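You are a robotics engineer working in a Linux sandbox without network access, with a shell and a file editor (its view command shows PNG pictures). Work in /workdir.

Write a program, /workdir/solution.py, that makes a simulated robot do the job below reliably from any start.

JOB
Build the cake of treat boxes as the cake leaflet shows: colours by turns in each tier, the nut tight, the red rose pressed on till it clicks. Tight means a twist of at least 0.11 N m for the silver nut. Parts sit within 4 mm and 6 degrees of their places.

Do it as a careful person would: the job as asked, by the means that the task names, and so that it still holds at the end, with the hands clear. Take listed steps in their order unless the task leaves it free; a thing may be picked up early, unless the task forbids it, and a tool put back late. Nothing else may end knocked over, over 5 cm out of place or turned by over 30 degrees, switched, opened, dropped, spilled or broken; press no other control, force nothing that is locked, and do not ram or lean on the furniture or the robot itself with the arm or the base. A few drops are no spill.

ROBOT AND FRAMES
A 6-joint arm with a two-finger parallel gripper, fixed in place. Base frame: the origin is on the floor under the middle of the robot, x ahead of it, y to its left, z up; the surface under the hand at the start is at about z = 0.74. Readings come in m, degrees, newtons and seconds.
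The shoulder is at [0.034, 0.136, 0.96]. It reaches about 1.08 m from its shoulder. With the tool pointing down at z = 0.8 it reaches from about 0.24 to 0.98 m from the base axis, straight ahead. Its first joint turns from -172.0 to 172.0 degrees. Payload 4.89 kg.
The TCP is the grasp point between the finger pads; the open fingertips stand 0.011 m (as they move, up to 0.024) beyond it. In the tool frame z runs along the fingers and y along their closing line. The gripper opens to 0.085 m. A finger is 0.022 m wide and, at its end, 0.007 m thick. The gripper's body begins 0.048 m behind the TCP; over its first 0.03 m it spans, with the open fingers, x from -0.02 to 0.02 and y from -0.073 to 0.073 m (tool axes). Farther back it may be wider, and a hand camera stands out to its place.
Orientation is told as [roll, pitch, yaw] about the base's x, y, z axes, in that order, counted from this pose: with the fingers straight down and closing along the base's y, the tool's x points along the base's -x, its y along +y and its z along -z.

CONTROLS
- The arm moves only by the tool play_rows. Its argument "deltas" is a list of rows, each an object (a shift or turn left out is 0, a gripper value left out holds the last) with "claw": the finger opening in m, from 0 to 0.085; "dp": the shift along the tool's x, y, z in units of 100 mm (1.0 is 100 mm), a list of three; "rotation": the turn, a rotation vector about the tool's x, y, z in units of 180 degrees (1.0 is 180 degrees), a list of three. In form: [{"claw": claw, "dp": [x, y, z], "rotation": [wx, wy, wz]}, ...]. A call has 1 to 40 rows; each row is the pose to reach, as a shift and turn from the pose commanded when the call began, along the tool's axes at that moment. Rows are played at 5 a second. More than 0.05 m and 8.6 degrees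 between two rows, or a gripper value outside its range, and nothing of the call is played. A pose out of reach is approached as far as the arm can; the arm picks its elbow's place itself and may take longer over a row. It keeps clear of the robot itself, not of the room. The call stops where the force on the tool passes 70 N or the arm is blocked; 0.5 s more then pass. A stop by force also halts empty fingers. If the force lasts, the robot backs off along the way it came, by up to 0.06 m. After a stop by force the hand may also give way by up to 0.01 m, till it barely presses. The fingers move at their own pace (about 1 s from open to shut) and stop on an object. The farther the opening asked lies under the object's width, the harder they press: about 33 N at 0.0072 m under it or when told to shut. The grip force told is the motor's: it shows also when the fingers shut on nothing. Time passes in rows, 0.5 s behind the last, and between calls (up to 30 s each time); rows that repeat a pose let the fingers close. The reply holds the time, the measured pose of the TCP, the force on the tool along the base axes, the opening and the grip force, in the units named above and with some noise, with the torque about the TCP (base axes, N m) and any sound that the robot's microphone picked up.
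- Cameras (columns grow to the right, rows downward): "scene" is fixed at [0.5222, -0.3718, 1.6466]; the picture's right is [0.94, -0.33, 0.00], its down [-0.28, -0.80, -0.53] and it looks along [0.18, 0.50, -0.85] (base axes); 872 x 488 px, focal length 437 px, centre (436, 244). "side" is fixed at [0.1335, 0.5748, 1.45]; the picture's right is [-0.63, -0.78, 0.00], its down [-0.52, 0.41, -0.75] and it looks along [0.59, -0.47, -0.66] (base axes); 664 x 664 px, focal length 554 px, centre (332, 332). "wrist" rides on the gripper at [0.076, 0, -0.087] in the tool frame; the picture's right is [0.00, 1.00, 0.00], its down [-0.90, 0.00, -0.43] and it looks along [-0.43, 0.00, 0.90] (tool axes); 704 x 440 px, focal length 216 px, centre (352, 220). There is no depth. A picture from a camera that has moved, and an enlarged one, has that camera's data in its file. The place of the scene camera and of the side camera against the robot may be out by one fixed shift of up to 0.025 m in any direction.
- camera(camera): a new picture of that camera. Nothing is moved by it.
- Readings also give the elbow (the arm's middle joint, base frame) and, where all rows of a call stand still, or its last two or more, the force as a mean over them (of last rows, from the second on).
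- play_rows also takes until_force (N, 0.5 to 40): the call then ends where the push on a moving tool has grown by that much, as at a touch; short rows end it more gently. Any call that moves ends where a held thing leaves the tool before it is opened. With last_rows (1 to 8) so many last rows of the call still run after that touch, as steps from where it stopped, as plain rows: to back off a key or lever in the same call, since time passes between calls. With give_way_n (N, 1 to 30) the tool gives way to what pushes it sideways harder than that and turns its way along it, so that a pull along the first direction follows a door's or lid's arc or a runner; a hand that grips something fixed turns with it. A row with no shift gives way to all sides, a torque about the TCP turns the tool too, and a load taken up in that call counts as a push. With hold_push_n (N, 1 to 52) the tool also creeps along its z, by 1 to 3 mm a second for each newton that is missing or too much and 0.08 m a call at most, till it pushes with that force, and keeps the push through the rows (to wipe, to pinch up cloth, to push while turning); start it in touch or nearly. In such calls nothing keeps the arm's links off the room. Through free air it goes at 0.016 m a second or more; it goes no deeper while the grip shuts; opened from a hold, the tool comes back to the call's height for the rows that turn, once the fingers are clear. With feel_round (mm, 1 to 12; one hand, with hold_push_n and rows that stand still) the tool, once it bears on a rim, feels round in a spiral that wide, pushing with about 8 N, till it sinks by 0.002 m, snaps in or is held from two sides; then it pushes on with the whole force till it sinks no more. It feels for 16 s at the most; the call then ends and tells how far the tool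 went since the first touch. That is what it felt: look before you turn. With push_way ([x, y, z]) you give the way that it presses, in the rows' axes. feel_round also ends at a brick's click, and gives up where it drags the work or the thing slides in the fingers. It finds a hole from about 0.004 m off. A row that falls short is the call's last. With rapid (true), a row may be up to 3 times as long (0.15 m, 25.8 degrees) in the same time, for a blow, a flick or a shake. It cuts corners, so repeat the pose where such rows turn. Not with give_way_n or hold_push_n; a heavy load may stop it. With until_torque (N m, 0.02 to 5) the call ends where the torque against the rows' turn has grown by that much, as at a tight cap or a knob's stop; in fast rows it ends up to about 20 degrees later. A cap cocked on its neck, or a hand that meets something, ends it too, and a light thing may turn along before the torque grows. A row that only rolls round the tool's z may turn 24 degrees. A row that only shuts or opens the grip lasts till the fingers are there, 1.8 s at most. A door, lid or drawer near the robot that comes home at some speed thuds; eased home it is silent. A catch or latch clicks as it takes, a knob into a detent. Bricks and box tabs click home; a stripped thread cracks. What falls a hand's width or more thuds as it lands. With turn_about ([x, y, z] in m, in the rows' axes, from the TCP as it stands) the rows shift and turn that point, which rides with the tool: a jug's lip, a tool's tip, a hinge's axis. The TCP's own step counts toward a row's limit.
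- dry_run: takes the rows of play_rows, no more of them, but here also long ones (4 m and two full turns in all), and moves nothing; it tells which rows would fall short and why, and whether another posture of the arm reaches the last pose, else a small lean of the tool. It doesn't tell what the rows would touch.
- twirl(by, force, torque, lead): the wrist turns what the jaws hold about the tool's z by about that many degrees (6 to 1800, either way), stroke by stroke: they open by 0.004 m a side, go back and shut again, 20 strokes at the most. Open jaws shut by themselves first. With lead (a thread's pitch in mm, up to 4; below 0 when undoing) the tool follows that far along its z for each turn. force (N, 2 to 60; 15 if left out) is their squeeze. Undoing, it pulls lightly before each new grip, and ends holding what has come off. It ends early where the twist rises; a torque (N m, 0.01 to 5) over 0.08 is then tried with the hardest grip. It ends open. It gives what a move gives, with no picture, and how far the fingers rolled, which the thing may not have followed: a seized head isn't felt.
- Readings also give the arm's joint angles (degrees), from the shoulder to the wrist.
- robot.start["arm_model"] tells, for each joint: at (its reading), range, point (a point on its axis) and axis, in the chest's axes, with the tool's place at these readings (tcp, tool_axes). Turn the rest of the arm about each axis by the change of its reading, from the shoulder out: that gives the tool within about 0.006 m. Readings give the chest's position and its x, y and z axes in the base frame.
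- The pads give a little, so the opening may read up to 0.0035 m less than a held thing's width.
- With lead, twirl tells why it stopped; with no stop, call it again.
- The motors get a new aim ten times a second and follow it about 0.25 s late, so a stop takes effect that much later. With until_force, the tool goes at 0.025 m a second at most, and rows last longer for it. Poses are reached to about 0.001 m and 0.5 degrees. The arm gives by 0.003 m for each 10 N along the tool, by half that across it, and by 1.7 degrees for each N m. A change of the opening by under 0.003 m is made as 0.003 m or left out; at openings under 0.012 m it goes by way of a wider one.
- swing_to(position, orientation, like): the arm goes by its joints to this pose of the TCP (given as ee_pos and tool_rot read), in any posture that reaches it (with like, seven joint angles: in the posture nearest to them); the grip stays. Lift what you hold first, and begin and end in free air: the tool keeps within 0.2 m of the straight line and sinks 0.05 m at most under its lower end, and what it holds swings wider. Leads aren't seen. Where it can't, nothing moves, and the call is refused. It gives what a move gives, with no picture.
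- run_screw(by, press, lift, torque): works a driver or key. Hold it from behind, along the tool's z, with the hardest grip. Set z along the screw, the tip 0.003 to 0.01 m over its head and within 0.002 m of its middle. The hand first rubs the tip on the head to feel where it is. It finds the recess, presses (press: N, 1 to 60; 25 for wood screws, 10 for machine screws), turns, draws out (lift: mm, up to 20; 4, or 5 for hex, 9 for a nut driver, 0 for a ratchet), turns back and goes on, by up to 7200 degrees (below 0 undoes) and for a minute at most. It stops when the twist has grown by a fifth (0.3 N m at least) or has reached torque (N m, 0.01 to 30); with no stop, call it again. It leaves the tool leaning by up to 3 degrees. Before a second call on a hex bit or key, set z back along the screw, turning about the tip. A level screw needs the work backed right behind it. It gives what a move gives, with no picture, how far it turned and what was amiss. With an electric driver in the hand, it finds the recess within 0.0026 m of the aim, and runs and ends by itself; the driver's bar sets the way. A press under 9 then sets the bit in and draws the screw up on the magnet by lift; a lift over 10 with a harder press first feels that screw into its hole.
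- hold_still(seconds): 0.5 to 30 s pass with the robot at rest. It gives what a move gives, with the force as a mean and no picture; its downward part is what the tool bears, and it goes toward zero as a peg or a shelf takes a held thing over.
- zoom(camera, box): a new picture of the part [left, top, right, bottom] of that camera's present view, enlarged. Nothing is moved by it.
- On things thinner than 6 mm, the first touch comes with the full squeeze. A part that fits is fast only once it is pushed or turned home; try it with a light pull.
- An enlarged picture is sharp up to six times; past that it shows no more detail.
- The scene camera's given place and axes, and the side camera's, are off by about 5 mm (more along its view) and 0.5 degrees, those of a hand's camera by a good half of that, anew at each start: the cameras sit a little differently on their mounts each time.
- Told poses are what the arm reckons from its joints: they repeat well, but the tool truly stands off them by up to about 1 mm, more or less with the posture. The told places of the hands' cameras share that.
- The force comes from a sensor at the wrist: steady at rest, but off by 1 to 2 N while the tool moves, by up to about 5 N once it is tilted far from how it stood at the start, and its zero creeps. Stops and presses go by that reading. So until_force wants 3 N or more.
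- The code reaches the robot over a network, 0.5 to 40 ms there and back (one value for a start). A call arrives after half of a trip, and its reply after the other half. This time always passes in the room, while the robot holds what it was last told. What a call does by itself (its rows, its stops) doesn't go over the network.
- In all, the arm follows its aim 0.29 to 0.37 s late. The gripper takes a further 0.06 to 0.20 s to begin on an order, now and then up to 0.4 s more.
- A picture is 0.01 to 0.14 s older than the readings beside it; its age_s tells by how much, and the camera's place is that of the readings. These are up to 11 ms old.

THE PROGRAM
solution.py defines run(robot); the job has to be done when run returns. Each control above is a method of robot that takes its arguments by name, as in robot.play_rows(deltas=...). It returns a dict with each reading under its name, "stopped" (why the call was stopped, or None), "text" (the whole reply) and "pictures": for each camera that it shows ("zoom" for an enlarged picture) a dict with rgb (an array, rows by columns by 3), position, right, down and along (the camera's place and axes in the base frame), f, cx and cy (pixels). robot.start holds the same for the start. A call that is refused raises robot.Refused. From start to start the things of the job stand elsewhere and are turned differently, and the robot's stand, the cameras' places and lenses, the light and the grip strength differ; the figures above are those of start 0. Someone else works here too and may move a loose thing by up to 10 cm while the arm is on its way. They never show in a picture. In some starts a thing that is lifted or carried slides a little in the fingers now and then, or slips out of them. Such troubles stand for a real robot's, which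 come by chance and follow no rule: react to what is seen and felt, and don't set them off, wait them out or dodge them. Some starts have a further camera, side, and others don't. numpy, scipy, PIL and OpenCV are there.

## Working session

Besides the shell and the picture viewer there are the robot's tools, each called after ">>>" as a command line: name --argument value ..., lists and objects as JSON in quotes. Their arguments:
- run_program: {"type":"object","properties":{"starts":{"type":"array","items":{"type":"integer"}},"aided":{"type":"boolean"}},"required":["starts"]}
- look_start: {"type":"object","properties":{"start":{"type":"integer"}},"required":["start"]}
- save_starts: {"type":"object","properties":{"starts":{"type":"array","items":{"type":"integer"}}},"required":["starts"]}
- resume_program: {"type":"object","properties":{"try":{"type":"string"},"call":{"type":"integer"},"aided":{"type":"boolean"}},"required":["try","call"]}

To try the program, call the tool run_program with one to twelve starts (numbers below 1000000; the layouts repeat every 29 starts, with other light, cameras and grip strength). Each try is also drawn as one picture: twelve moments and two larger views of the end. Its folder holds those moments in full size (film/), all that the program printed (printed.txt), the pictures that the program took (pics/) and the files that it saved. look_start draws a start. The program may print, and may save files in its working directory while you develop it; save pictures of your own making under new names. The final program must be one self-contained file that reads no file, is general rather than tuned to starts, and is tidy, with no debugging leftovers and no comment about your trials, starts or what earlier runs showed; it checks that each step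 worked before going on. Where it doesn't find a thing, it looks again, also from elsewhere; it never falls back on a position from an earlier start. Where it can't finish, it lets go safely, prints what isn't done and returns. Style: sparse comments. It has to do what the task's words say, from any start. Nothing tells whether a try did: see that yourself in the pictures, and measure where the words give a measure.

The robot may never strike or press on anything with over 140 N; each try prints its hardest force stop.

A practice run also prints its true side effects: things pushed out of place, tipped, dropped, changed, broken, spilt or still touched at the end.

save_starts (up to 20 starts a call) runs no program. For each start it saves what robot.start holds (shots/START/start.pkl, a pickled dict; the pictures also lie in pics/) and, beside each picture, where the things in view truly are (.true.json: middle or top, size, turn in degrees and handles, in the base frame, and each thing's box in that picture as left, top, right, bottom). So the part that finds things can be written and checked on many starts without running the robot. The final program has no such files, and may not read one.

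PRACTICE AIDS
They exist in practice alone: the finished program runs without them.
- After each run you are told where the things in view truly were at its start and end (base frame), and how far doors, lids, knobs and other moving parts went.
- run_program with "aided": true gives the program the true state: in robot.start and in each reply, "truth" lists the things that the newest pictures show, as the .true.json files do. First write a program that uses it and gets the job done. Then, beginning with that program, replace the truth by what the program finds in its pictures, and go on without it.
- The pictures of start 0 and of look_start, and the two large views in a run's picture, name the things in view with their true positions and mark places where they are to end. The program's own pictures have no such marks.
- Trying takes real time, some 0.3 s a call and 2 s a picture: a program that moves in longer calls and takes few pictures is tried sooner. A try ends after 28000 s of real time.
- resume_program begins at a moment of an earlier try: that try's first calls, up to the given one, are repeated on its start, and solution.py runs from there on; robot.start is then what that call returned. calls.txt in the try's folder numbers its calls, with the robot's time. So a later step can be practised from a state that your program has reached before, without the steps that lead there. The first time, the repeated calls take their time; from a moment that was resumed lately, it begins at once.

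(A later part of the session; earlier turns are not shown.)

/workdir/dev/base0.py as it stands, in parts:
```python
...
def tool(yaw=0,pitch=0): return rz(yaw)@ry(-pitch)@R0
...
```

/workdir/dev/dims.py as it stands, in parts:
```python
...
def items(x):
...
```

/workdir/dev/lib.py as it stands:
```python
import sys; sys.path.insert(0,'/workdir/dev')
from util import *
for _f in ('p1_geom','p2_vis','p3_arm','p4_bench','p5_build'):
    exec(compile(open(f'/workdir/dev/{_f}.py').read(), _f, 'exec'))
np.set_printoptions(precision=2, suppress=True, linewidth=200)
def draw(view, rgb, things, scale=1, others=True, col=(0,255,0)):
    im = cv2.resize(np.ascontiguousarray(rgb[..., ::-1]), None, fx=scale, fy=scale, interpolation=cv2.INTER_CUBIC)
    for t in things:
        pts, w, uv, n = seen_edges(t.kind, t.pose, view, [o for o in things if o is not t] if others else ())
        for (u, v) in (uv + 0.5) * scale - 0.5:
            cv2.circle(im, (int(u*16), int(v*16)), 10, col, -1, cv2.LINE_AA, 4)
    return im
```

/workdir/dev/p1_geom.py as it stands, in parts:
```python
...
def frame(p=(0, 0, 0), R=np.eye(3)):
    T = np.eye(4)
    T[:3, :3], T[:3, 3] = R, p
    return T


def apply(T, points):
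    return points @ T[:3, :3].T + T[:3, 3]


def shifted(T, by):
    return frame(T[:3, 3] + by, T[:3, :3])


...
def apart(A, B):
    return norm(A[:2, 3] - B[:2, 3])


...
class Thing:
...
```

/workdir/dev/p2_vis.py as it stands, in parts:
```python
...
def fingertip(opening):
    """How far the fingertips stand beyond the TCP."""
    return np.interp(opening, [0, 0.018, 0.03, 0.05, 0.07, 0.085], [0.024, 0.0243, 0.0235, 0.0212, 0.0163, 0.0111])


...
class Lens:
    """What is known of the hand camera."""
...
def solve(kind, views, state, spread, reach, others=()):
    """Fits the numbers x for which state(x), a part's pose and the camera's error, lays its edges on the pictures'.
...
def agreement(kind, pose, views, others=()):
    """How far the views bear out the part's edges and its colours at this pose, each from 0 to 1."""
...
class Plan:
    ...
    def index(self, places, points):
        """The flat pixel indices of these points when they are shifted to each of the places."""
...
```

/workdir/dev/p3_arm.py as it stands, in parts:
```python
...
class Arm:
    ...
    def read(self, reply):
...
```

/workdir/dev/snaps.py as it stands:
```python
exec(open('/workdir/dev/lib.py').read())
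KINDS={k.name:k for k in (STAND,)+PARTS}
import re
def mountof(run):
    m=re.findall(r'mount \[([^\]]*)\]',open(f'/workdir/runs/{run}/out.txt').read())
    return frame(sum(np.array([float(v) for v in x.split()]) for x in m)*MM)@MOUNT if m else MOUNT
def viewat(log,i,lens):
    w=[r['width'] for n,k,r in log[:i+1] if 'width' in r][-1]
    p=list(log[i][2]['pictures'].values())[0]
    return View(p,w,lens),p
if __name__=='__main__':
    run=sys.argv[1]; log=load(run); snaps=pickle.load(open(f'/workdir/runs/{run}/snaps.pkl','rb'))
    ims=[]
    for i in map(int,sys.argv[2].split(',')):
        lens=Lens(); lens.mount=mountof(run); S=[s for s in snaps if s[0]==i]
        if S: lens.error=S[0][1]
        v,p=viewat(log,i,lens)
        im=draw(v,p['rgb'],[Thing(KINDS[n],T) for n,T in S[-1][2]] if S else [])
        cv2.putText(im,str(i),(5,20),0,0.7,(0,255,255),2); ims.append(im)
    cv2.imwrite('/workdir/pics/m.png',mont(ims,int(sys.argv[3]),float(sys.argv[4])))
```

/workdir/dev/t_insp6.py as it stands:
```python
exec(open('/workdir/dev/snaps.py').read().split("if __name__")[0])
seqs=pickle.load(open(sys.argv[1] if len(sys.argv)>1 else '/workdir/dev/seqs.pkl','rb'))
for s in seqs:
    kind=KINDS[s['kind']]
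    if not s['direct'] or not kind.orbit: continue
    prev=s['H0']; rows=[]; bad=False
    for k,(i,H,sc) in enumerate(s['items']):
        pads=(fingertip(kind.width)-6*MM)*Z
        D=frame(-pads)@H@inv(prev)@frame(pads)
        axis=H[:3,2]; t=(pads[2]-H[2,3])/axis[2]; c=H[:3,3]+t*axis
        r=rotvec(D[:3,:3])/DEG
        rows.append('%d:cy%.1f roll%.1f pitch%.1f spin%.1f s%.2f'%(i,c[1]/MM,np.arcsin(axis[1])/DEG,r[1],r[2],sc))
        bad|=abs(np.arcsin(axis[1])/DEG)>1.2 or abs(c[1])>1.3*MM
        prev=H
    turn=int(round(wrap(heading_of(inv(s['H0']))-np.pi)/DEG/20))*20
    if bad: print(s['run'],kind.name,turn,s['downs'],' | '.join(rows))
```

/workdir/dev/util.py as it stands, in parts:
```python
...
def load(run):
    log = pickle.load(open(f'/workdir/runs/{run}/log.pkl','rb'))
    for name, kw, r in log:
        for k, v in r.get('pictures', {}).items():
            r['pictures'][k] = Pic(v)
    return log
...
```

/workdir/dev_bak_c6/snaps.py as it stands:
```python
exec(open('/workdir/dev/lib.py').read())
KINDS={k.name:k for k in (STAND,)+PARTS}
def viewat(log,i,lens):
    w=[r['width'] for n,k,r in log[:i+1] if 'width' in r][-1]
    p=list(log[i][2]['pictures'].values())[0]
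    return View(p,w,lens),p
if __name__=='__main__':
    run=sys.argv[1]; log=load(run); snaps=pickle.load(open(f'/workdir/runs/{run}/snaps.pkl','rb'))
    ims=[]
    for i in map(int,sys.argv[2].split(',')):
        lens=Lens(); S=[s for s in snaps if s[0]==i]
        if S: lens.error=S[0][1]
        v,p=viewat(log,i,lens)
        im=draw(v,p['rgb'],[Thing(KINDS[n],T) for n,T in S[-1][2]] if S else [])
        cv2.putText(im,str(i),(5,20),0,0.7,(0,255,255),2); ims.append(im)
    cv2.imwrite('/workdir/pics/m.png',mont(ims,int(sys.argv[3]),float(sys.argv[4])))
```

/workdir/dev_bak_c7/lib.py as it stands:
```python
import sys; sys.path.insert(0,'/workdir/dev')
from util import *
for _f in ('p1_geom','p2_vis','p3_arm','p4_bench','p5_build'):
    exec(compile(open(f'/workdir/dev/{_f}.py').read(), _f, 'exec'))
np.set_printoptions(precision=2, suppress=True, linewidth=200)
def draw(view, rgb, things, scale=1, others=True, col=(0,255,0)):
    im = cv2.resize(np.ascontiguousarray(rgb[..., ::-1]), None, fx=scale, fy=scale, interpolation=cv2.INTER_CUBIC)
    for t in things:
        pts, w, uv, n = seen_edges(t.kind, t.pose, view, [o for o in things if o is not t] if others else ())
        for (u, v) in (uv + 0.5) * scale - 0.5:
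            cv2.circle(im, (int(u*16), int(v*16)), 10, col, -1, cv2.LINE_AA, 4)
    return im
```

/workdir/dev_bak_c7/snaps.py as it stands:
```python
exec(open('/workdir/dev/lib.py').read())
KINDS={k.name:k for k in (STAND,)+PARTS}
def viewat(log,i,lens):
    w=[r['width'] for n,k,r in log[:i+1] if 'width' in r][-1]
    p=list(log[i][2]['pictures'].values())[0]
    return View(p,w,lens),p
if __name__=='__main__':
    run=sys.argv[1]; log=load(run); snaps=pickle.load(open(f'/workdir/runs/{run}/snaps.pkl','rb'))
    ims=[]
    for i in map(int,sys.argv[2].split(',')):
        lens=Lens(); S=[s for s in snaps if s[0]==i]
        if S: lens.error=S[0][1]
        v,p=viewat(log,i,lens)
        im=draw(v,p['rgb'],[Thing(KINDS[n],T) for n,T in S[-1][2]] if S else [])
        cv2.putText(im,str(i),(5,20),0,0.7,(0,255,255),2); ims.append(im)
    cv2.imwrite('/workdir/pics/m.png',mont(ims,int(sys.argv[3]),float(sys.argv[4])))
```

```bash
cd /workdir && export OMP_NUM_THREADS=1 OPENBLAS_NUM_THREADS=1 && cat > dev/t_insp7.py <<'EOF'
exec(open('/workdir/dev/snaps.py').read().split("if __name__")[0])
seqs=pickle.load(open('/workdir/dev/seqs.pkl','rb'))
sy,sroll=float(sys.argv[1]),float(sys.argv[2]); only=sys.argv[3]
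def inspect(kind,held,view,others):
    pads=frame((fingertip(kind.width)-6*MM)*Z)
    expected=apply(view.tool@held,kind.corners); best,highest=None,0
    for pitch,drop,spin in SLIDES:
        slid=frame(R=rot(pitch*DEG*Y))@inv(pads)@held@frame(R=rot(spin*DEG*Z))
        grip=shifted(view.tool@pads,-drop*MM*Z)
        pose=solve(kind,[view],lambda x:(grip@frame(x[:3],rot(x[3:]))@slid,view.lens.error),np.array([1.5*MM,sy*MM,1*MM,sroll*DEG,2*DEG,5*DEG]),1.5*MM,others)
        edges,colours=agreement(kind,pose,[view],others)
        score=edges+0.05*np.exp(-(norm(apply(pose,kind.corners)-expected,axis=1).max()/0.003)**2)
        if score>highest+0.02 and colours>0.4: best,highest=pose,score
        if highest>0.85: break
    return inv(view.tool)@best,highest
cache={}
out=[]
for s in seqs:
    kind=KINDS[s['kind']]
    if not s['direct']: continue
    def odd(H):
        axis=H[:3,2]; t=(fingertip(kind.width)-6*MM-H[2,3])/axis[2]; c=H[:3,3]+t*axis
        return abs(np.arcsin(axis[1])/DEG)>1.2 or abs(c[1])>1.3*MM
    if only=='bad' and not (kind.orbit and any(odd(H) for i,H,sc in s['items'])): continue
    if s['run'] not in cache: cache={s['run']:(load(s['run']),pickle.load(open(f"/workdir/runs/{s['run']}/snaps.pkl",'rb')))}
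    log,snaps=cache[s['run']]
    lens=Lens(); lens.mount=s['mount']; lens.error=s['error']; lens.mat=s['mat']
    H=s['H0']; items=[]
    for i,_,_ in s['items']:
        v,p=viewat(log,i,lens)
        prior=[x for x in snaps if x[0]<i and len(x[2])>1]
        others=[Thing(KINDS[n],T) for n,T in prior[-1][2]] if prior else []
        if others:
            col=[t for t in others if t.kind is COLUMN]
            if col: others.append(Thing(STAND,frame(col[0].pose[:3,3]-FLOOR*Z)))
        others=[t for t in others if apart(t.pose,v.tool)<0.15]
        H,sc=inspect(kind,H,v,others); items.append((i,H,sc))
    out.append({**s,'items':items,'old':s['items']})
pickle.dump(out,open(f'/workdir/dev/seqs_{sys.argv[1]}_{sys.argv[2]}_{only}.pkl','wb'))
EOF
sed -i 's/    if bad: print/    if bad or len(sys.argv)>2: print/' dev/t_insp6.py
(python3 dev/t_insp7.py 0.15 1 bad & python3 dev/t_insp7.py 0.1 0.3 bad; wait); python3 dev/t_insp6.py dev/seqs_0.15_1_bad.pkl all | cut -c1-330; echo; python3 dev/t_insp6.py dev/seqs_0.1_0.3_bad.pkl all | cut -c1-330
```

```text
022_start89 large pink box 60 [8.7, 3.1, 10.1] 155:cy0.1 roll0.0 pitch-0.0 spin0.5 s0.94 | 157:cy0.2 roll0.1 pitch-0.0 spin-0.0 s0.92 | 160:cy0.3 roll0.2 pitch-0.3 spin0.1 s0.92 | 162:cy0.4 roll0.2 pitch-0.0 spin-0.1 s0.97 | 166:cy0.4 roll0.1 pitch-0.8 spin0.1 s0.87 | 168:cy0.4 roll0.1 pitch-0.0 spin-0.0 s0.96 | 171:cy0.5 roll0.
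029_start74 large blue box -40 [2.0, 1.5] 173:cy0.1 roll-0.8 pitch0.3 spin0.2 s0.98 | 175:cy0.2 roll-0.9 pitch-0.0 spin-0.0 s0.98 | 179:cy0.3 roll-1.5 pitch0.1 spin0.2 s0.98 | 181:cy0.3 roll-1.2 pitch0.0 spin-0.4 s0.97 | 185:cy0.5 roll-2.1 pitch0.2 spin0.3 s0.97
036_start26 large blue box 60 [7.7, 7.7, 7.8] 103:cy0.1 roll-0.3 pitch-0.2 spin-0.0 s1.01 | 105:cy0.0 roll-1.4 pitch8.0 spin3.9 s0.85 | 108:cy0.0 roll-2.1 pitch0.7 spin-0.2 s0.98 | 110:cy0.0 roll-2.2 pitch0.1 spin-0.0 s1.00 | 113:cy0.0 roll-2.3 pitch-0.1 spin-0.0 s1.00 | 115:cy0.0 roll-2.2 pitch0.1 spin-0.0 s1.00 | 118:cy-0.0 ro
041_start191 large blue box -40 [1.8] 176:cy0.3 roll-1.7 pitch0.5 spin0.2 s0.92 | 178:cy0.3 roll-2.2 pitch0.1 spin0.6 s0.84 | 182:cy0.4 roll-1.6 pitch-1.0 spin-0.5 s0.95
041_start193 large blue box 60 [5.1, 0.7] 137:cy-0.0 roll0.2 pitch-0.1 spin0.1 s0.99 | 139:cy0.0 roll-1.9 pitch5.5 spin2.3 s0.91 | 143:cy0.0 roll-1.3 pitch0.2 spin4.7 s0.94 | 145:cy-0.0 roll-1.1 pitch0.1 spin0.0 s0.98 | 149:cy-0.1 roll-1.1 pitch0.1 spin0.0 s0.98
041_start193 large blue box -40 [1.2] 177:cy0.1 roll-0.6 pitch0.3 spin-0.1 s0.96 | 179:cy0.1 roll-0.7 pitch0.1 spin-0.0 s0.97 | 183:cy0.2 roll-0.7 pitch-0.1 spin-0.1 s0.97
042_start135 large blue box -40 [1.7] 171:cy0.1 roll-1.3 pitch0.5 spin0.1 s0.86 | 173:cy0.2 roll-1.7 pitch0.1 spin0.3 s0.92 | 177:cy0.3 roll-2.2 pitch0.3 spin-0.3 s0.96
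042_start137 large pink box 60 [2.6, 9.1, 8.6] 155:cy-0.0 roll0.1 pitch0.3 spin-0.0 s0.95 | 158:cy-0.0 roll-0.1 pitch-0.1 spin0.0 s0.88 | 162:cy-0.1 roll-0.0 pitch-0.2 spin-0.2 s0.86 | 164:cy-0.1 roll-0.1 pitch-0.0 spin0.3 s0.92 | 167:cy-0.1 roll-0.4 pitch-0.6 spin-0.0 s0.89 | 169:cy-0.1 roll-0.4 pitch-0.0 spin-0.0 s0.93 | 172:c
042_start137 large pink box 60 [2.8, 7.9, 9.1] 205:cy-0.1 roll0.4 pitch0.0 spin-0.1 s0.94 | 207:cy-0.1 roll0.3 pitch-0.1 spin0.1 s0.89 | 211:cy-0.1 roll-0.1 pitch-0.5 spin-0.1 s0.91 | 213:cy-0.1 roll-0.2 pitch-0.2 spin-0.1 s0.91 | 216:cy-0.1 roll0.1 pitch-1.0 spin-0.1 s0.84 | 218:cy-0.1 roll0.2 pitch-0.1 spin0.6 s0.92 | 221:cy-0
042_start137 large pink box 60 [2.6, 9.7, 9.2] 254:cy-0.1 roll0.5 pitch-0.4 spin-0.1 s0.91 | 256:cy-0.1 roll0.5 pitch-0.1 spin0.1 s0.89 | 260:cy-0.1 roll-0.0 pitch-0.6 spin-0.2 s0.90 | 262:cy-0.1 roll0.0 pitch0.0 spin0.1 s0.93 | 265:cy-0.1 roll-0.2 pitch1.0 spin-2.3 s0.90 | 267:cy-0.1 roll-0.3 pitch0.1 spin-0.1 s0.93 | 270:cy-0.
042_start137 large pink box 60 [2.5, 7.7, 9.5] 303:cy-0.0 roll0.1 pitch0.0 spin-0.2 s0.92 | 305:cy-0.0 roll0.0 pitch-0.1 spin0.1 s0.89 | 309:cy-0.1 roll-0.1 pitch-0.2 spin-0.0 s0.93 | 311:cy-0.1 roll-0.1 pitch0.0 spin0.0 s0.93 | 314:cy-0.1 roll-0.1 pitch-0.9 spin0.2 s0.89 | 316:cy-0.1 roll0.1 pitch-0.1 spin0.1 s0.93 | 319:cy-0.1
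042_start137 large pink box 60 [2.5, 2.1, 1.8] 352:cy-0.0 roll0.2 pitch0.1 spin-0.0 s0.92 | 354:cy-0.1 roll0.1 pitch-0.1 spin0.1 s0.90 | 358:cy-0.1 roll-0.1 pitch-0.4 spin-0.0 s0.90 | 360:cy-0.1 roll-0.2 pitch-0.3 spin-0.1 s0.91 | 364:cy-0.1 roll-0.8 pitch-1.3 spin-0.5 s0.96 | 366:cy-0.1 roll-0.6 pitch0.2 spin-0.3 s0.75 | 370:cy
042_start144 large blue box 60 [0.9] 103:cy0.1 roll-0.3 pitch-0.2 spin-0.0 s0.99 | 105:cy-0.0 roll-2.0 pitch8.8 spin3.5 s0.96 | 109:cy-0.0 roll-2.1 pitch0.1 spin0.0 s1.00
042_start177 large blue box 60 [0.5] 69:cy-0.1 roll-2.1 pitch8.2 spin3.0 s0.92 | 71:cy-0.2 roll-2.3 pitch0.1 spin-0.1 s0.94 | 75:cy-0.2 roll-2.2 pitch-0.2 spin0.1 s0.96
042_start178 large pink box 60 [8.3, 8.3, 1.5] 154:cy-0.0 roll0.2 pitch-0.1 spin-0.0 s0.94 | 157:cy-0.0 roll0.1 pitch2.3 spin-5.0 s0.88 | 160:cy-0.0 roll0.0 pitch-0.3 spin-0.0 s0.96 | 162:cy-0.0 roll0.0 pitch0.0 spin-0.0 s0.96 | 165:cy-0.0 roll-0.0 pitch-0.4 spin-0.0 s0.96 | 167:cy-0.0 roll-0.0 pitch-0.0 spin-0.0 s0.95 | 171:cy-

022_start89 large pink box 60 [8.7, 3.1, 10.1] 155:cy0.1 roll0.0 pitch0.1 spin0.5 s0.91 | 157:cy0.1 roll-0.0 pitch0.1 spin-0.1 s0.89 | 160:cy0.2 roll-0.0 pitch-0.5 spin0.2 s0.91 | 162:cy0.2 roll0.0 pitch0.1 spin-0.1 s0.96 | 166:cy0.3 roll-0.1 pitch-1.1 spin0.0 s0.88 | 168:cy0.3 roll-0.1 pitch0.2 spin0.1 s0.95 | 171:cy0.3 roll-0.
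029_start74 large blue box -40 [2.0, 1.5] 173:cy0.1 roll-0.3 pitch0.1 spin0.0 s0.87 | 175:cy0.2 roll-0.4 pitch-0.1 spin0.1 s0.96 | 179:cy0.2 roll-0.5 pitch-0.1 spin0.2 s0.94 | 181:cy0.3 roll-0.6 pitch0.2 spin-0.4 s0.98 | 185:cy0.3 roll-0.5 pitch-0.3 spin-0.2 s1.01
036_start26 large blue box 60 [7.7, 7.7, 7.8] 103:cy0.1 roll-0.3 pitch-0.2 spin-0.0 s1.01 | 105:cy0.1 roll-0.8 pitch7.4 spin4.1 s0.81 | 108:cy0.0 roll-0.8 pitch-0.1 spin-0.0 s0.84 | 110:cy-0.0 roll-2.2 pitch2.3 spin-0.7 s0.87 | 113:cy-0.0 roll-2.3 pitch-0.7 spin0.4 s0.94 | 115:cy-0.0 roll-2.2 pitch-0.1 spin0.0 s0.99 | 118:cy-0.0
041_start191 large blue box -40 [1.8] 176:cy0.1 roll-0.3 pitch0.1 spin-0.3 s0.81 | 178:cy0.1 roll-0.3 pitch0.1 spin-0.2 s0.83 | 182:cy-0.0 roll-1.0 pitch23.8 spin1.7 s0.68
041_start193 large blue box 60 [5.1, 0.7] 137:cy-0.0 roll0.1 pitch-0.1 spin0.1 s0.99 | 139:cy-0.0 roll0.1 pitch3.2 spin2.8 s0.81 | 143:cy-0.1 roll-0.2 pitch1.7 spin4.6 s0.86 | 145:cy-0.1 roll-0.2 pitch0.1 spin0.0 s0.86 | 149:cy-0.1 roll-0.3 pitch0.2 spin-0.0 s0.91
041_start193 large blue box -40 [1.2] 177:cy0.1 roll-0.1 pitch0.1 spin-0.2 s0.96 | 179:cy0.1 roll-0.2 pitch0.1 spin0.1 s0.95 | 183:cy0.2 roll-0.3 pitch0.1 spin-0.1 s0.99
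042_start135 large blue box -40 [1.7] 171:cy-0.0 roll0.0 pitch0.0 spin-0.2 s0.79 | 173:cy0.0 roll0.1 pitch0.2 spin-0.3 s0.80 | 177:cy-0.0 roll-0.3 pitch15.3 spin-6.3 s0.62
042_start137 large pink box 60 [2.6, 9.1, 8.6] 155:cy0.0 roll-0.1 pitch0.4 spin-0.0 s0.94 | 158:cy-0.0 roll-0.1 pitch-0.2 spin0.0 s0.88 | 162:cy-0.0 roll-0.1 pitch-0.2 spin0.0 s0.89 | 164:cy-0.0 roll-0.1 pitch0.0 spin0.0 s0.92 | 167:cy-0.0 roll-0.2 pitch-0.7 spin0.0 s0.89 | 169:cy-0.1 roll-0.2 pitch-0.0 spin-0.1 s0.93 | 172:cy-0
042_start137 large pink box 60 [2.8, 7.9, 9.1] 205:cy-0.0 roll0.2 pitch0.2 spin-0.1 s0.94 | 207:cy-0.1 roll0.2 pitch-0.1 spin0.1 s0.89 | 211:cy-0.1 roll0.2 pitch-0.1 spin-0.1 s0.89 | 213:cy-0.0 roll0.0 pitch-0.6 spin-0.0 s0.90 | 216:cy-0.1 roll0.1 pitch-0.9 spin0.2 s0.89 | 218:cy-0.1 roll0.2 pitch-0.0 spin0.2 s0.93 | 221:cy-0.1 
042_start137 large pink box 60 [2.6, 9.7, 9.2] 254:cy-0.1 roll0.4 pitch-0.3 spin-0.1 s0.91 | 256:cy-0.1 roll0.4 pitch-0.1 spin0.1 s0.90 | 260:cy-0.1 roll0.2 pitch-0.5 spin-0.1 s0.88 | 262:cy-0.1 roll0.2 pitch-0.1 spin-0.0 s0.93 | 265:cy-0.1 roll0.0 pitch1.0 spin-2.3 s0.90 | 267:cy-0.0 roll-0.1 pitch0.2 spin-0.1 s0.91 | 270:cy-0.
042_start137 large pink box 60 [2.5, 7.7, 9.5] 303:cy-0.0 roll0.0 pitch0.1 spin-0.2 s0.92 | 305:cy-0.0 roll0.0 pitch-0.2 spin0.1 s0.89 | 309:cy-0.0 roll0.0 pitch-0.2 spin-0.0 s0.92 | 311:cy-0.1 roll-0.0 pitch-0.0 spin0.0 s0.93 | 314:cy-0.1 roll-0.0 pitch-0.9 spin0.2 s0.89 | 316:cy-0.1 roll0.1 pitch-0.0 spin0.1 s0.93 | 319:cy-0.1
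042_start137 large pink box 60 [2.5, 2.1, 1.8] 352:cy-0.0 roll0.1 pitch0.1 spin-0.1 s0.92 | 354:cy-0.0 roll0.1 pitch-0.1 spin0.2 s0.90 | 358:cy-0.1 roll0.1 pitch-0.3 spin0.1 s0.90 | 360:cy-0.0 roll-0.0 pitch-0.4 spin-0.1 s0.91 | 364:cy-0.0 roll-0.1 pitch-0.8 spin-0.5 s0.90 | 366:cy-0.0 roll-0.1 pitch0.9 spin0.2 s0.76 | 370:cy-0.
042_start144 large blue box 60 [0.9] 103:cy0.1 roll-0.3 pitch-0.1 spin-0.0 s0.99 | 105:cy0.0 roll-0.7 pitch7.5 spin3.9 s0.78 | 109:cy0.0 roll-0.8 pitch0.3 spin0.0 s0.88
042_start177 large blue box 60 [0.5] 69:cy0.0 roll-0.5 pitch5.6 spin3.7 s0.71 | 71:cy0.2 roll-1.8 pitch2.7 spin-1.0 s0.81 | 75:cy0.2 roll-1.8 pitch-0.4 spin0.3 s0.89
042_start178 large pink box 60 [8.3, 8.3, 1.5] 154:cy-0.0 roll0.2 pitch-0.1 spin-0.0 s0.94 | 157:cy-0.0 roll0.2 pitch2.3 spin-4.9 s0.88 | 160:cy-0.0 roll0.1 pitch-0.3 spin-0.1 s0.95 | 162:cy-0.0 roll0.1 pitch0.0 spin-0.0 s0.96 | 165:cy0.0 roll0.0 pitch-0.4 spin-0.0 s0.96 | 167:cy0.0 roll0.0 pitch-0.0 spin-0.0 s0.95 | 171:cy0.0 r
```

```bash
cd /workdir && export OMP_NUM_THREADS=1 OPENBLAS_NUM_THREADS=1 && python3 - <<'EOF'
s=open('dev/t_insp7.py').read()
a=s.index('def inspect'); b=s.index('cache={}')
s=s[:a]+'''def inspect(kind,held,view,others):
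    pads=frame((fingertip(kind.width)-6*MM)*Z)
    expected=apply(view.tool@held,kind.corners); best,highest=None,0
    for pitch,drop,spin in SLIDES:
        slid=frame(R=rot(pitch*DEG*Y))@inv(pads)@held@frame(R=rot(spin*DEG*Z))
        grip=shifted(view.tool@pads,-drop*MM*Z)
        for across,roll in ((0.15*MM,1*DEG),(1.5*MM,2*DEG)):
            pose=solve(kind,[view],lambda x:(grip@frame(x[:3],rot(x[3:]))@slid,view.lens.error),np.array([1.5*MM,across,1*MM,roll,2*DEG,5*DEG]),1.5*MM,others)
            edges,colours=agreement(kind,pose,[view],others)
            score=edges+0.05*np.exp(-(norm(apply(pose,kind.corners)-expected,axis=1).max()/0.003)**2)
            score-=sy*max(abs((inv(grip)@pose@inv(slid))[1,3])-sroll*MM,0)
            if score>highest+0.02*(across<MM) and colours>0.4: best,highest=pose,score
        if highest>0.85: break
    return inv(view.tool)@best,highest
'''+s[b:]
open('dev/t_insp8.py','w').write(s)
EOF
(python3 dev/t_insp8.py 60 0.6 bad & python3 dev/t_insp8.py 60 0.6 all; wait); python3 dev/t_insp6.py dev/seqs_60_0.6_bad.pkl all | cut -c1-400; echo;  python3 dev/t_insp6.py dev/seqs_60_0.6_all.pkl | cut -c1-300
```

```text
022_start89 large pink box 60 [8.7, 3.1, 10.1] 155:cy0.1 roll0.0 pitch-0.0 spin0.5 s0.94 | 157:cy0.5 roll0.5 pitch-0.1 spin-0.1 s0.94 | 160:cy0.5 roll0.4 pitch-0.2 spin0.1 s0.92 | 162:cy0.5 roll0.4 pitch-0.0 spin-0.0 s0.97 | 166:cy0.5 roll0.2 pitch-0.7 spin0.2 s0.89 | 168:cy0.5 roll0.3 pitch-0.1 spin-0.0 s0.96 | 171:cy0.5 roll0.1 pitch-0.5 spin0.1 s0.94 | 174:cy0.4 roll0.1 pitch-0.0 spin0.0 s0.97
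029_start74 large blue box -40 [2.0, 1.5] 173:cy0.5 roll-0.0 pitch-0.0 spin0.2 s1.01 | 175:cy0.5 roll-0.0 pitch-0.1 spin-0.1 s0.99 | 179:cy0.6 roll-0.1 pitch0.1 spin0.0 s1.01 | 181:cy0.6 roll0.1 pitch-0.0 spin-0.1 s0.99 | 185:cy0.6 roll0.0 pitch0.1 spin-0.0 s1.02
036_start26 large blue box 60 [7.7, 7.7, 7.8] 103:cy0.1 roll-0.3 pitch-0.2 spin-0.0 s1.01 | 105:cy-0.0 roll-2.2 pitch8.8 spin3.8 s0.95 | 108:cy-0.0 roll-2.3 pitch-0.0 spin-0.0 s1.00 | 110:cy-0.0 roll-2.3 pitch0.1 spin-0.0 s1.00 | 113:cy-0.0 roll-2.4 pitch-0.1 spin-0.0 s1.00 | 115:cy-0.0 roll-2.3 pitch0.1 spin-0.0 s1.00 | 118:cy-0.0 roll-2.3 pitch-0.2 spin-0.0 s0.99 | 121:cy-0.0 roll-2.3 pitch-0.0 
041_start191 large blue box -40 [1.8] 176:cy0.8 roll-0.7 pitch0.1 spin0.2 s0.98 | 178:cy0.8 roll-0.6 pitch-0.1 spin-0.0 s0.97 | 182:cy0.8 roll-0.6 pitch0.1 spin-0.1 s1.00
041_start193 large blue box 60 [5.1, 0.7] 137:cy-0.0 roll0.2 pitch-0.1 spin0.1 s0.99 | 139:cy-0.0 roll-2.0 pitch5.6 spin2.2 s0.91 | 143:cy-0.1 roll-1.4 pitch0.1 spin4.8 s0.94 | 145:cy-0.1 roll-1.3 pitch0.2 spin-0.0 s0.99 | 149:cy-0.1 roll-1.2 pitch0.0 spin0.1 s0.98
041_start193 large blue box -40 [1.2] 177:cy0.4 roll0.2 pitch-0.0 spin-0.1 s1.00 | 179:cy0.4 roll0.3 pitch0.0 spin-0.0 s0.99 | 183:cy0.6 roll0.5 pitch-0.2 spin0.1 s1.02
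042_start135 large blue box -40 [1.7] 171:cy0.8 roll-0.0 pitch-0.0 spin0.3 s1.00 | 173:cy0.8 roll0.0 pitch-0.0 spin-0.0 s0.95 | 177:cy0.8 roll-0.1 pitch0.2 spin-0.1 s1.01
042_start137 large pink box 60 [2.6, 9.1, 8.6] 155:cy-0.2 roll-0.2 pitch0.3 spin0.0 s0.96 | 158:cy-0.2 roll-0.3 pitch-0.1 spin0.0 s0.88 | 162:cy-1.3 roll-1.6 pitch-1.9 spin-1.4 s0.85 | 164:cy-2.0 roll-2.5 pitch-0.9 spin0.2 s0.89 | 167:cy-2.0 roll-2.8 pitch-0.7 spin0.0 s0.95 | 169:cy-2.2 roll-2.9 pitch-0.2 spin0.9 s0.91 | 172:cy-1.7 roll-2.6 pitch-0.2 spin-1.1 s0.95 | 175:cy-1.5 roll-2.0 pitch0.2 s
042_start137 large pink box 60 [2.8, 7.9, 9.1] 205:cy-0.2 roll0.2 pitch0.0 spin-0.0 s0.94 | 207:cy-0.2 roll0.2 pitch-0.1 spin0.0 s0.89 | 211:cy-0.2 roll0.1 pitch-0.4 spin-0.6 s0.87 | 213:cy-0.1 roll-0.3 pitch-0.3 spin0.5 s0.91 | 216:cy-1.5 roll-1.2 pitch-2.1 spin0.1 s0.89 | 218:cy-1.5 roll-1.2 pitch-0.6 spin0.1 s0.97 | 221:cy-1.3 roll-1.6 pitch-0.9 spin-0.9 s0.95 | 224:cy-1.5 roll-1.5 pitch0.1 spi
042_start137 large pink box 60 [2.6, 9.7, 9.2] 254:cy-0.2 roll0.4 pitch-0.4 spin-0.1 s0.93 | 256:cy-0.2 roll0.3 pitch-0.1 spin0.1 s0.90 | 260:cy-0.2 roll-0.2 pitch-0.6 spin-0.2 s0.91 | 262:cy-0.2 roll-0.0 pitch0.0 spin0.1 s0.93 | 265:cy-0.1 roll-0.2 pitch1.0 spin-2.3 s0.90 | 267:cy-0.1 roll-0.3 pitch0.2 spin-0.1 s0.93 | 270:cy-0.1 roll-0.4 pitch-0.7 spin-0.1 s0.91 | 273:cy-0.1 roll-0.5 pitch-0.8 s
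042_start137 large pink box 60 [2.5, 7.7, 9.5] 303:cy-0.2 roll-0.1 pitch0.0 spin-0.2 s0.93 | 305:cy-0.2 roll-0.1 pitch-0.1 spin0.1 s0.89 | 309:cy-0.2 roll-0.3 pitch-0.2 spin-0.1 s0.93 | 311:cy-0.2 roll-0.2 pitch0.1 spin0.1 s0.93 | 314:cy-0.2 roll-0.1 pitch-0.9 spin0.2 s0.90 | 316:cy-0.1 roll0.1 pitch-0.1 spin0.1 s0.93 | 319:cy-1.4 roll-1.4 pitch-2.4 spin-0.4 s0.89 | 322:cy-1.5 roll-1.3 pitch-0.5 s
042_start137 large pink box 60 [2.5, 2.1, 1.8] 352:cy-0.2 roll-0.0 pitch0.1 spin-0.0 s0.93 | 354:cy-0.2 roll-0.0 pitch-0.1 spin0.1 s0.90 | 358:cy-0.2 roll-0.3 pitch-0.6 spin-0.1 s0.91 | 360:cy-0.1 roll-0.3 pitch-0.1 spin0.0 s0.91 | 364:cy-0.2 roll-0.9 pitch-1.3 spin-0.5 s0.95 | 366:cy-1.3 roll-2.2 pitch-1.4 spin-0.1 s0.91 | 370:cy-1.3 roll-2.5 pitch-0.3 spin-0.2 s0.99
042_start144 large blue box 60 [0.9] 103:cy0.1 roll-0.3 pitch-0.2 spin-0.0 s0.99 | 105:cy-0.1 roll-2.2 pitch8.9 spin3.5 s0.96 | 109:cy-0.1 roll-2.2 pitch0.1 spin0.0 s1.00
042_start177 large blue box 60 [0.5] 69:cy-0.2 roll-2.4 pitch8.3 spin3.0 s0.93 | 71:cy-0.3 roll-2.5 pitch0.1 spin-0.0 s0.95 | 75:cy-0.3 roll-2.3 pitch-0.2 spin0.1 s0.96
042_start178 large pink box 60 [8.3, 8.3, 1.5] 154:cy-0.1 roll0.2 pitch-0.1 spin-0.0 s0.94 | 157:cy-0.0 roll0.1 pitch2.3 spin-5.0 s0.89 | 160:cy-0.0 roll-0.0 pitch-0.3 spin-0.0 s0.96 | 162:cy-0.0 roll0.0 pitch0.0 spin-0.0 s0.96 | 165:cy-0.0 roll-0.0 pitch-0.4 spin-0.0 s0.96 | 167:cy-0.0 roll-0.0 pitch-0.0 spin-0.0 s0.95 | 171:cy-1.1 roll-1.4 pitch-1.5 spin-1.0 s0.90

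036_start26 large blue box 60 [7.7, 7.7, 7.8] 103:cy0.1 roll-0.3 pitch-0.2 spin-0.0 s1.01 | 105:cy-0.0 roll-2.2 pitch8.8 spin3.8 s0.95 | 108:cy-0.0 roll-2.3 pitch-0.0 spin-0.0 s1.00 | 110:cy-0.0 roll-2.3 pitch0.1 spin-0.0 s1.00 | 113:cy-0.0 roll-2.4 pitch-0.1 spin-0.0 s1.00 | 115:cy-0.0 roll-2.3 pit
036_start26 small cream box 0 [0.7] 318:cy0.1 roll-1.1 pitch-0.2 spin0.0 s0.97 | 320:cy0.2 roll-1.3 pitch-0.0 spin0.0 s0.98 | 324:cy0.2 roll-1.3 pitch0.0 spin-0.0 s0.97
041_start193 large blue box 60 [5.1, 0.7] 137:cy-0.0 roll0.2 pitch-0.1 spin0.1 s0.99 | 139:cy-0.0 roll-2.0 pitch5.6 spin2.2 s0.91 | 143:cy-0.1 roll-1.4 pitch0.1 spin4.8 s0.94 | 145:cy-0.1 roll-1.3 pitch0.2 spin-0.0 s0.99 | 149:cy-0.1 roll-1.2 pitch0.0 spin0.1 s0.98
042_start137 large pink box 60 [2.6, 9.1, 8.6] 155:cy-0.2 roll-0.2 pitch0.3 spin0.0 s0.96 | 158:cy-0.2 roll-0.3 pitch-0.1 spin0.0 s0.88 | 162:cy-1.3 roll-1.6 pitch-1.9 spin-1.4 s0.85 | 164:cy-2.0 roll-2.5 pitch-0.9 spin0.2 s0.89 | 167:cy-2.0 roll-2.8 pitch-0.7 spin0.0 s0.95 | 169:cy-2.2 roll-2.9 pit
042_start137 large pink box 60 [2.8, 7.9, 9.1] 205:cy-0.2 roll0.2 pitch0.0 spin-0.0 s0.94 | 207:cy-0.2 roll0.2 pitch-0.1 spin0.0 s0.89 | 211:cy-0.2 roll0.1 pitch-0.4 spin-0.6 s0.87 | 213:cy-0.1 roll-0.3 pitch-0.3 spin0.5 s0.91 | 216:cy-1.5 roll-1.2 pitch-2.1 spin0.1 s0.89 | 218:cy-1.5 roll-1.2 pitch
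042_start137 large pink box 60 [2.5, 7.7, 9.5] 303:cy-0.2 roll-0.1 pitch0.0 spin-0.2 s0.93 | 305:cy-0.2 roll-0.1 pitch-0.1 spin0.1 s0.89 | 309:cy-0.2 roll-0.3 pitch-0.2 spin-0.1 s0.93 | 311:cy-0.2 roll-0.2 pitch0.1 spin0.1 s0.93 | 314:cy-0.2 roll-0.1 pitch-0.9 spin0.2 s0.90 | 316:cy-0.1 roll0.1 pitc
042_start137 large pink box 60 [2.5, 2.1, 1.8] 352:cy-0.2 roll-0.0 pitch0.1 spin-0.0 s0.93 | 354:cy-0.2 roll-0.0 pitch-0.1 spin0.1 s0.90 | 358:cy-0.2 roll-0.3 pitch-0.6 spin-0.1 s0.91 | 360:cy-0.1 roll-0.3 pitch-0.1 spin0.0 s0.91 | 364:cy-0.2 roll-0.9 pitch-1.3 spin-0.5 s0.95 | 366:cy-1.3 roll-2.2 p
042_start144 large blue box 60 [0.9] 103:cy0.1 roll-0.3 pitch-0.2 spin-0.0 s0.99 | 105:cy-0.1 roll-2.2 pitch8.9 spin3.5 s0.96 | 109:cy-0.1 roll-2.2 pitch0.1 spin0.0 s1.00
042_start177 large blue box 60 [0.5] 69:cy-0.2 roll-2.4 pitch8.3 spin3.0 s0.93 | 71:cy-0.3 roll-2.5 pitch0.1 spin-0.0 s0.95 | 75:cy-0.3 roll-2.3 pitch-0.2 spin0.1 s0.96
042_start178 large pink box 60 [8.3, 8.3, 1.5] 154:cy-0.1 roll0.2 pitch-0.1 spin-0.0 s0.94 | 157:cy-0.0 roll0.1 pitch2.3 spin-5.0 s0.89 | 160:cy-0.0 roll-0.0 pitch-0.3 spin-0.0 s0.96 | 162:cy-0.0 roll0.0 pitch0.0 spin-0.0 s0.96 | 165:cy-0.0 roll-0.0 pitch-0.4 spin-0.0 s0.96 | 167:cy-0.0 roll-0.0 pit
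```

```bash
cd /workdir && export OMP_NUM_THREADS=1 OPENBLAS_NUM_THREADS=1 && python3 - <<'EOF'
s=open('dev/t_insp7.py').read()
s=s.replace("def inspect(kind,held,view,others):","def inspect(kind,held,view,others,first):").replace("sy*MM,1*MM,sroll*DEG","(sy if first else 0.12)*MM,1*MM,sroll*DEG").replace("inspect(kind,H,v,others)","inspect(kind,H,v,others,not items)")
open('dev/t_insp9.py','w').write(s)
EOF
(python3 dev/t_insp9.py 0.4 1.5 all & python3 dev/t_insp9.py 0.7 1.5 all; wait)
cat > dev/t_insp10.py <<'EOF'
exec(open('/workdir/dev/snaps.py').read().split("if __name__")[0])
S={n:pickle.load(open(f'/workdir/dev/seqs_{n}_all.pkl','rb')) for n in sys.argv[1:]}
first=list(S.values())[0]
S['old']=[{**s,'items':s['old']} for s in first]
sc={n:np.array([x[2] for s in S[n] for x in s['items']]) for n in S}
top=np.max(list(sc.values()),0)
ids=[(s['run'],s['kind'],x[0]) for s in first for x in s['items']]
for n in S:
    ch=[]
    for s in S[n]:
        k=KINDS[s['kind']]
        if not k.orbit: continue
        for a,b in zip(s['items'],s['items'][1:]): ch.append(norm(apply(a[1],k.corners)-apply(b[1],k.corners),axis=1).max()/MM)
    print(n,'mean %.3f'%sc[n].mean(),'min %.2f'%sc[n].min(),'short>0.05:',(top-sc[n]>0.05).sum(),'>0.1:',(top-sc[n]>0.1).sum(),'change p50/90/97',np.percentile(ch,[50,90,97]))
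    print('   ',[(ids[i],round(float(sc[n][i]),2),round(float(top[i]),2)) for i in np.where(top-sc[n]>0.09)[0]][:12])
EOF
python3 dev/t_insp10.py 0.4_1.5 0.7_1.5 60_0.6; python3 dev/t_insp6.py dev/seqs_0.4_1.5_all.pkl | cut -c1-300;  python3 dev/t_insp6.py dev/seqs_0.7_1.5_all.pkl | cut -c1-300
```

```text
0.4_1.5 mean 0.953 min 0.70 short>0.05: 27 >0.1: 4 change p50/90/97 [0.19 0.5  3.06]
    [(('042_start135', 'large blue box', 177), 0.91, 1.02), (('042_start137', 'large pink box', 172), 0.85, 0.95), (('042_start137', 'large pink box', 221), 0.7, 0.97), (('042_start137', 'large pink box', 322), 0.81, 0.91), (('042_start137', 'large pink box', 366), 0.72, 0.96), (('042_start137', 'large pink box', 370), 0.87, 0.99)]
0.7_1.5 mean 0.954 min 0.71 short>0.05: 23 >0.1: 6 change p50/90/97 [0.19 0.48 3.05]
    [(('022_start89', 'large pink box', 155), 0.79, 0.97), (('042_start137', 'large pink box', 172), 0.85, 0.95), (('042_start137', 'large pink box', 221), 0.71, 0.97), (('042_start137', 'large pink box', 322), 0.8, 0.91), (('042_start137', 'large pink box', 366), 0.73, 0.96), (('042_start137', 'large pink box', 370), 0.87, 0.99)]
60_0.6 mean 0.955 min 0.80 short>0.05: 13 >0.1: 0 change p50/90/97 [0.2  0.52 3.01]
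    []
old mean 0.955 min 0.79 short>0.05: 20 >0.1: 3 change p50/90/97 [0.2  0.84 3.15]
    [(('022_start89', 'large pink box', 155), 0.83, 0.97), (('022_start89', 'large pink box', 162), 0.86, 0.97), (('036_start20', 'large pink box', 128), 0.88, 0.99)]
022_start89 small green box 0 [0.7] 299:cy0.3 roll-0.8 pitch0.1 spin-0.5 s0.96 | 301:cy0.3 roll-0.9 pitch0.0 spin0.2 s0.90 | 305:cy0.4 roll-1.2 pitch0.1 spin-0.1 s0.88
022_start89 small cream box -20 [0.9] 350:cy0.5 roll-1.2 pitch0.3 spin-0.5 s0.97 | 352:cy0.5 roll-1.3 pitch-0.0 spin0.1 s0.95 | 356:cy0.5 roll-1.3 pitch0.3 spin-0.0 s0.97
029_start74 large blue box -40 [2.0, 1.5] 173:cy0.4 roll-0.4 pitch0.1 spin0.2 s1.01 | 175:cy0.4 roll-0.3 pitch-0.1 spin-0.1 s0.98 | 179:cy0.4 roll-1.3 pitch0.4 spin0.3 s0.98 | 181:cy0.4 roll-0.4 pitch-0.3 spin-0.4 s0.98 | 185:cy0.6 roll-1.9 pitch0.4 spin0.5 s0.96
029_start76 small green box 0 [0.4] 217:cy0.3 roll-1.3 pitch0.1 spin-0.2 s0.89 | 219:cy0.4 roll-1.7 pitch-0.1 spin0.2 s0.89 | 223:cy0.4 roll-2.0 pitch0.0 spin-0.2 s0.91
029_start76 small green box -20 [1.2] 251:cy0.6 roll-0.8 pitch-0.0 spin-0.4 s0.94 | 253:cy0.6 roll-1.1 pitch0.2 spin0.3 s0.85 | 257:cy0.6 roll-1.3 pitch0.2 spin0.1 s0.85
029_start76 small cream box 0 [0.7] 268:cy0.4 roll-1.0 pitch-0.0 spin-0.3 s0.85 | 270:cy0.4 roll-1.1 pitch-0.0 spin-0.2 s0.95 | 274:cy0.4 roll-1.3 pitch0.2 spin0.0 s0.96
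036_start26 large blue box 60 [7.7, 7.7, 7.8] 103:cy0.1 roll-0.3 pitch-0.2 spin-0.0 s1.01 | 105:cy0.0 roll-2.1 pitch8.7 spin3.8 s0.96 | 108:cy0.0 roll-2.3 pitch0.0 spin-0.0 s0.99 | 110:cy0.0 roll-2.3 pitch0.1 spin-0.0 s1.00 | 113:cy0.0 roll-2.3 pitch-0.1 spin-0.0 s0.99 | 115:cy0.0 roll-2.2 pitch0.1 
041_start190 large blue box -40 [1.2] 173:cy0.2 roll-0.4 pitch0.2 spin0.1 s1.01 | 175:cy0.3 roll-1.4 pitch0.1 spin0.9 s0.86 | 179:cy0.3 roll-1.4 pitch0.2 spin-1.5 s0.94
041_start191 large blue box -40 [1.8] 176:cy0.6 roll-1.3 pitch0.4 spin0.2 s0.94 | 178:cy0.6 roll-1.4 pitch0.0 spin0.1 s0.90 | 182:cy0.6 roll-1.1 pitch-0.0 spin-0.4 s1.00
041_start193 large blue box 60 [5.1, 0.7] 137:cy-0.0 roll0.2 pitch-0.1 spin0.1 s0.99 | 139:cy-0.0 roll-2.0 pitch5.6 spin2.3 s0.91 | 143:cy0.0 roll-1.2 pitch0.1 spin4.8 s0.94 | 145:cy-0.0 roll-1.1 pitch0.1 spin0.0 s0.99 | 149:cy-0.0 roll-1.1 pitch0.1 spin0.0 s0.98
042_start135 small green box 0 [0.3] 248:cy0.3 roll-1.1 pitch-0.3 spin0.7 s0.93 | 250:cy0.3 roll-1.3 pitch-0.0 spin0.1 s0.93 | 254:cy0.3 roll-1.4 pitch-0.1 spin-0.1 s0.88
042_start144 large blue box 60 [0.9] 103:cy0.1 roll-0.3 pitch-0.2 spin-0.0 s0.99 | 105:cy-0.0 roll-2.1 pitch8.9 spin3.5 s0.96 | 109:cy-0.0 roll-2.1 pitch0.1 spin0.0 s1.00
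042_start177 large blue box 60 [0.5] 69:cy-0.2 roll-2.3 pitch8.2 spin3.0 s0.93 | 71:cy-0.2 roll-2.3 pitch0.1 spin-0.1 s0.94 | 75:cy-0.2 roll-2.2 pitch-0.2 spin0.1 s0.96
036_start26 large blue box 60 [7.7, 7.7, 7.8] 103:cy0.1 roll-0.3 pitch-0.2 spin-0.0 s1.01 | 105:cy0.0 roll-2.1 pitch8.7 spin3.8 s0.96 | 108:cy0.0 roll-2.3 pitch0.0 spin-0.0 s0.99 | 110:cy0.0 roll-2.3 pitch0.1 spin-0.0 s1.00 | 113:cy0.0 roll-2.3 pitch-0.1 spin-0.0 s0.99 | 115:cy0.0 roll-2.2 pitch0.1 
041_start190 large blue box -40 [1.2] 173:cy0.3 roll-0.3 pitch0.1 spin0.1 s1.02 | 175:cy0.4 roll-1.5 pitch0.1 spin0.9 s0.87 | 179:cy0.3 roll-1.4 pitch0.2 spin-1.8 s0.95
041_start193 large blue box 60 [5.1, 0.7] 137:cy-0.0 roll0.2 pitch-0.1 spin0.1 s0.99 | 139:cy-0.0 roll-2.0 pitch5.6 spin2.3 s0.91 | 143:cy0.0 roll-1.2 pitch0.1 spin4.8 s0.94 | 145:cy-0.0 roll-1.1 pitch0.1 spin0.0 s0.99 | 149:cy-0.0 roll-1.1 pitch0.1 spin0.0 s0.98
042_start144 large blue box 60 [0.9] 103:cy0.1 roll-0.3 pitch-0.2 spin-0.0 s0.99 | 105:cy-0.0 roll-2.1 pitch8.9 spin3.5 s0.96 | 109:cy-0.0 roll-2.1 pitch0.1 spin0.0 s1.00
042_start177 large blue box 60 [0.5] 69:cy-0.2 roll-2.3 pitch8.2 spin3.0 s0.93 | 71:cy-0.2 roll-2.3 pitch0.1 spin-0.1 s0.95 | 75:cy-0.2 roll-2.2 pitch-0.2 spin0.1 s0.96
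```

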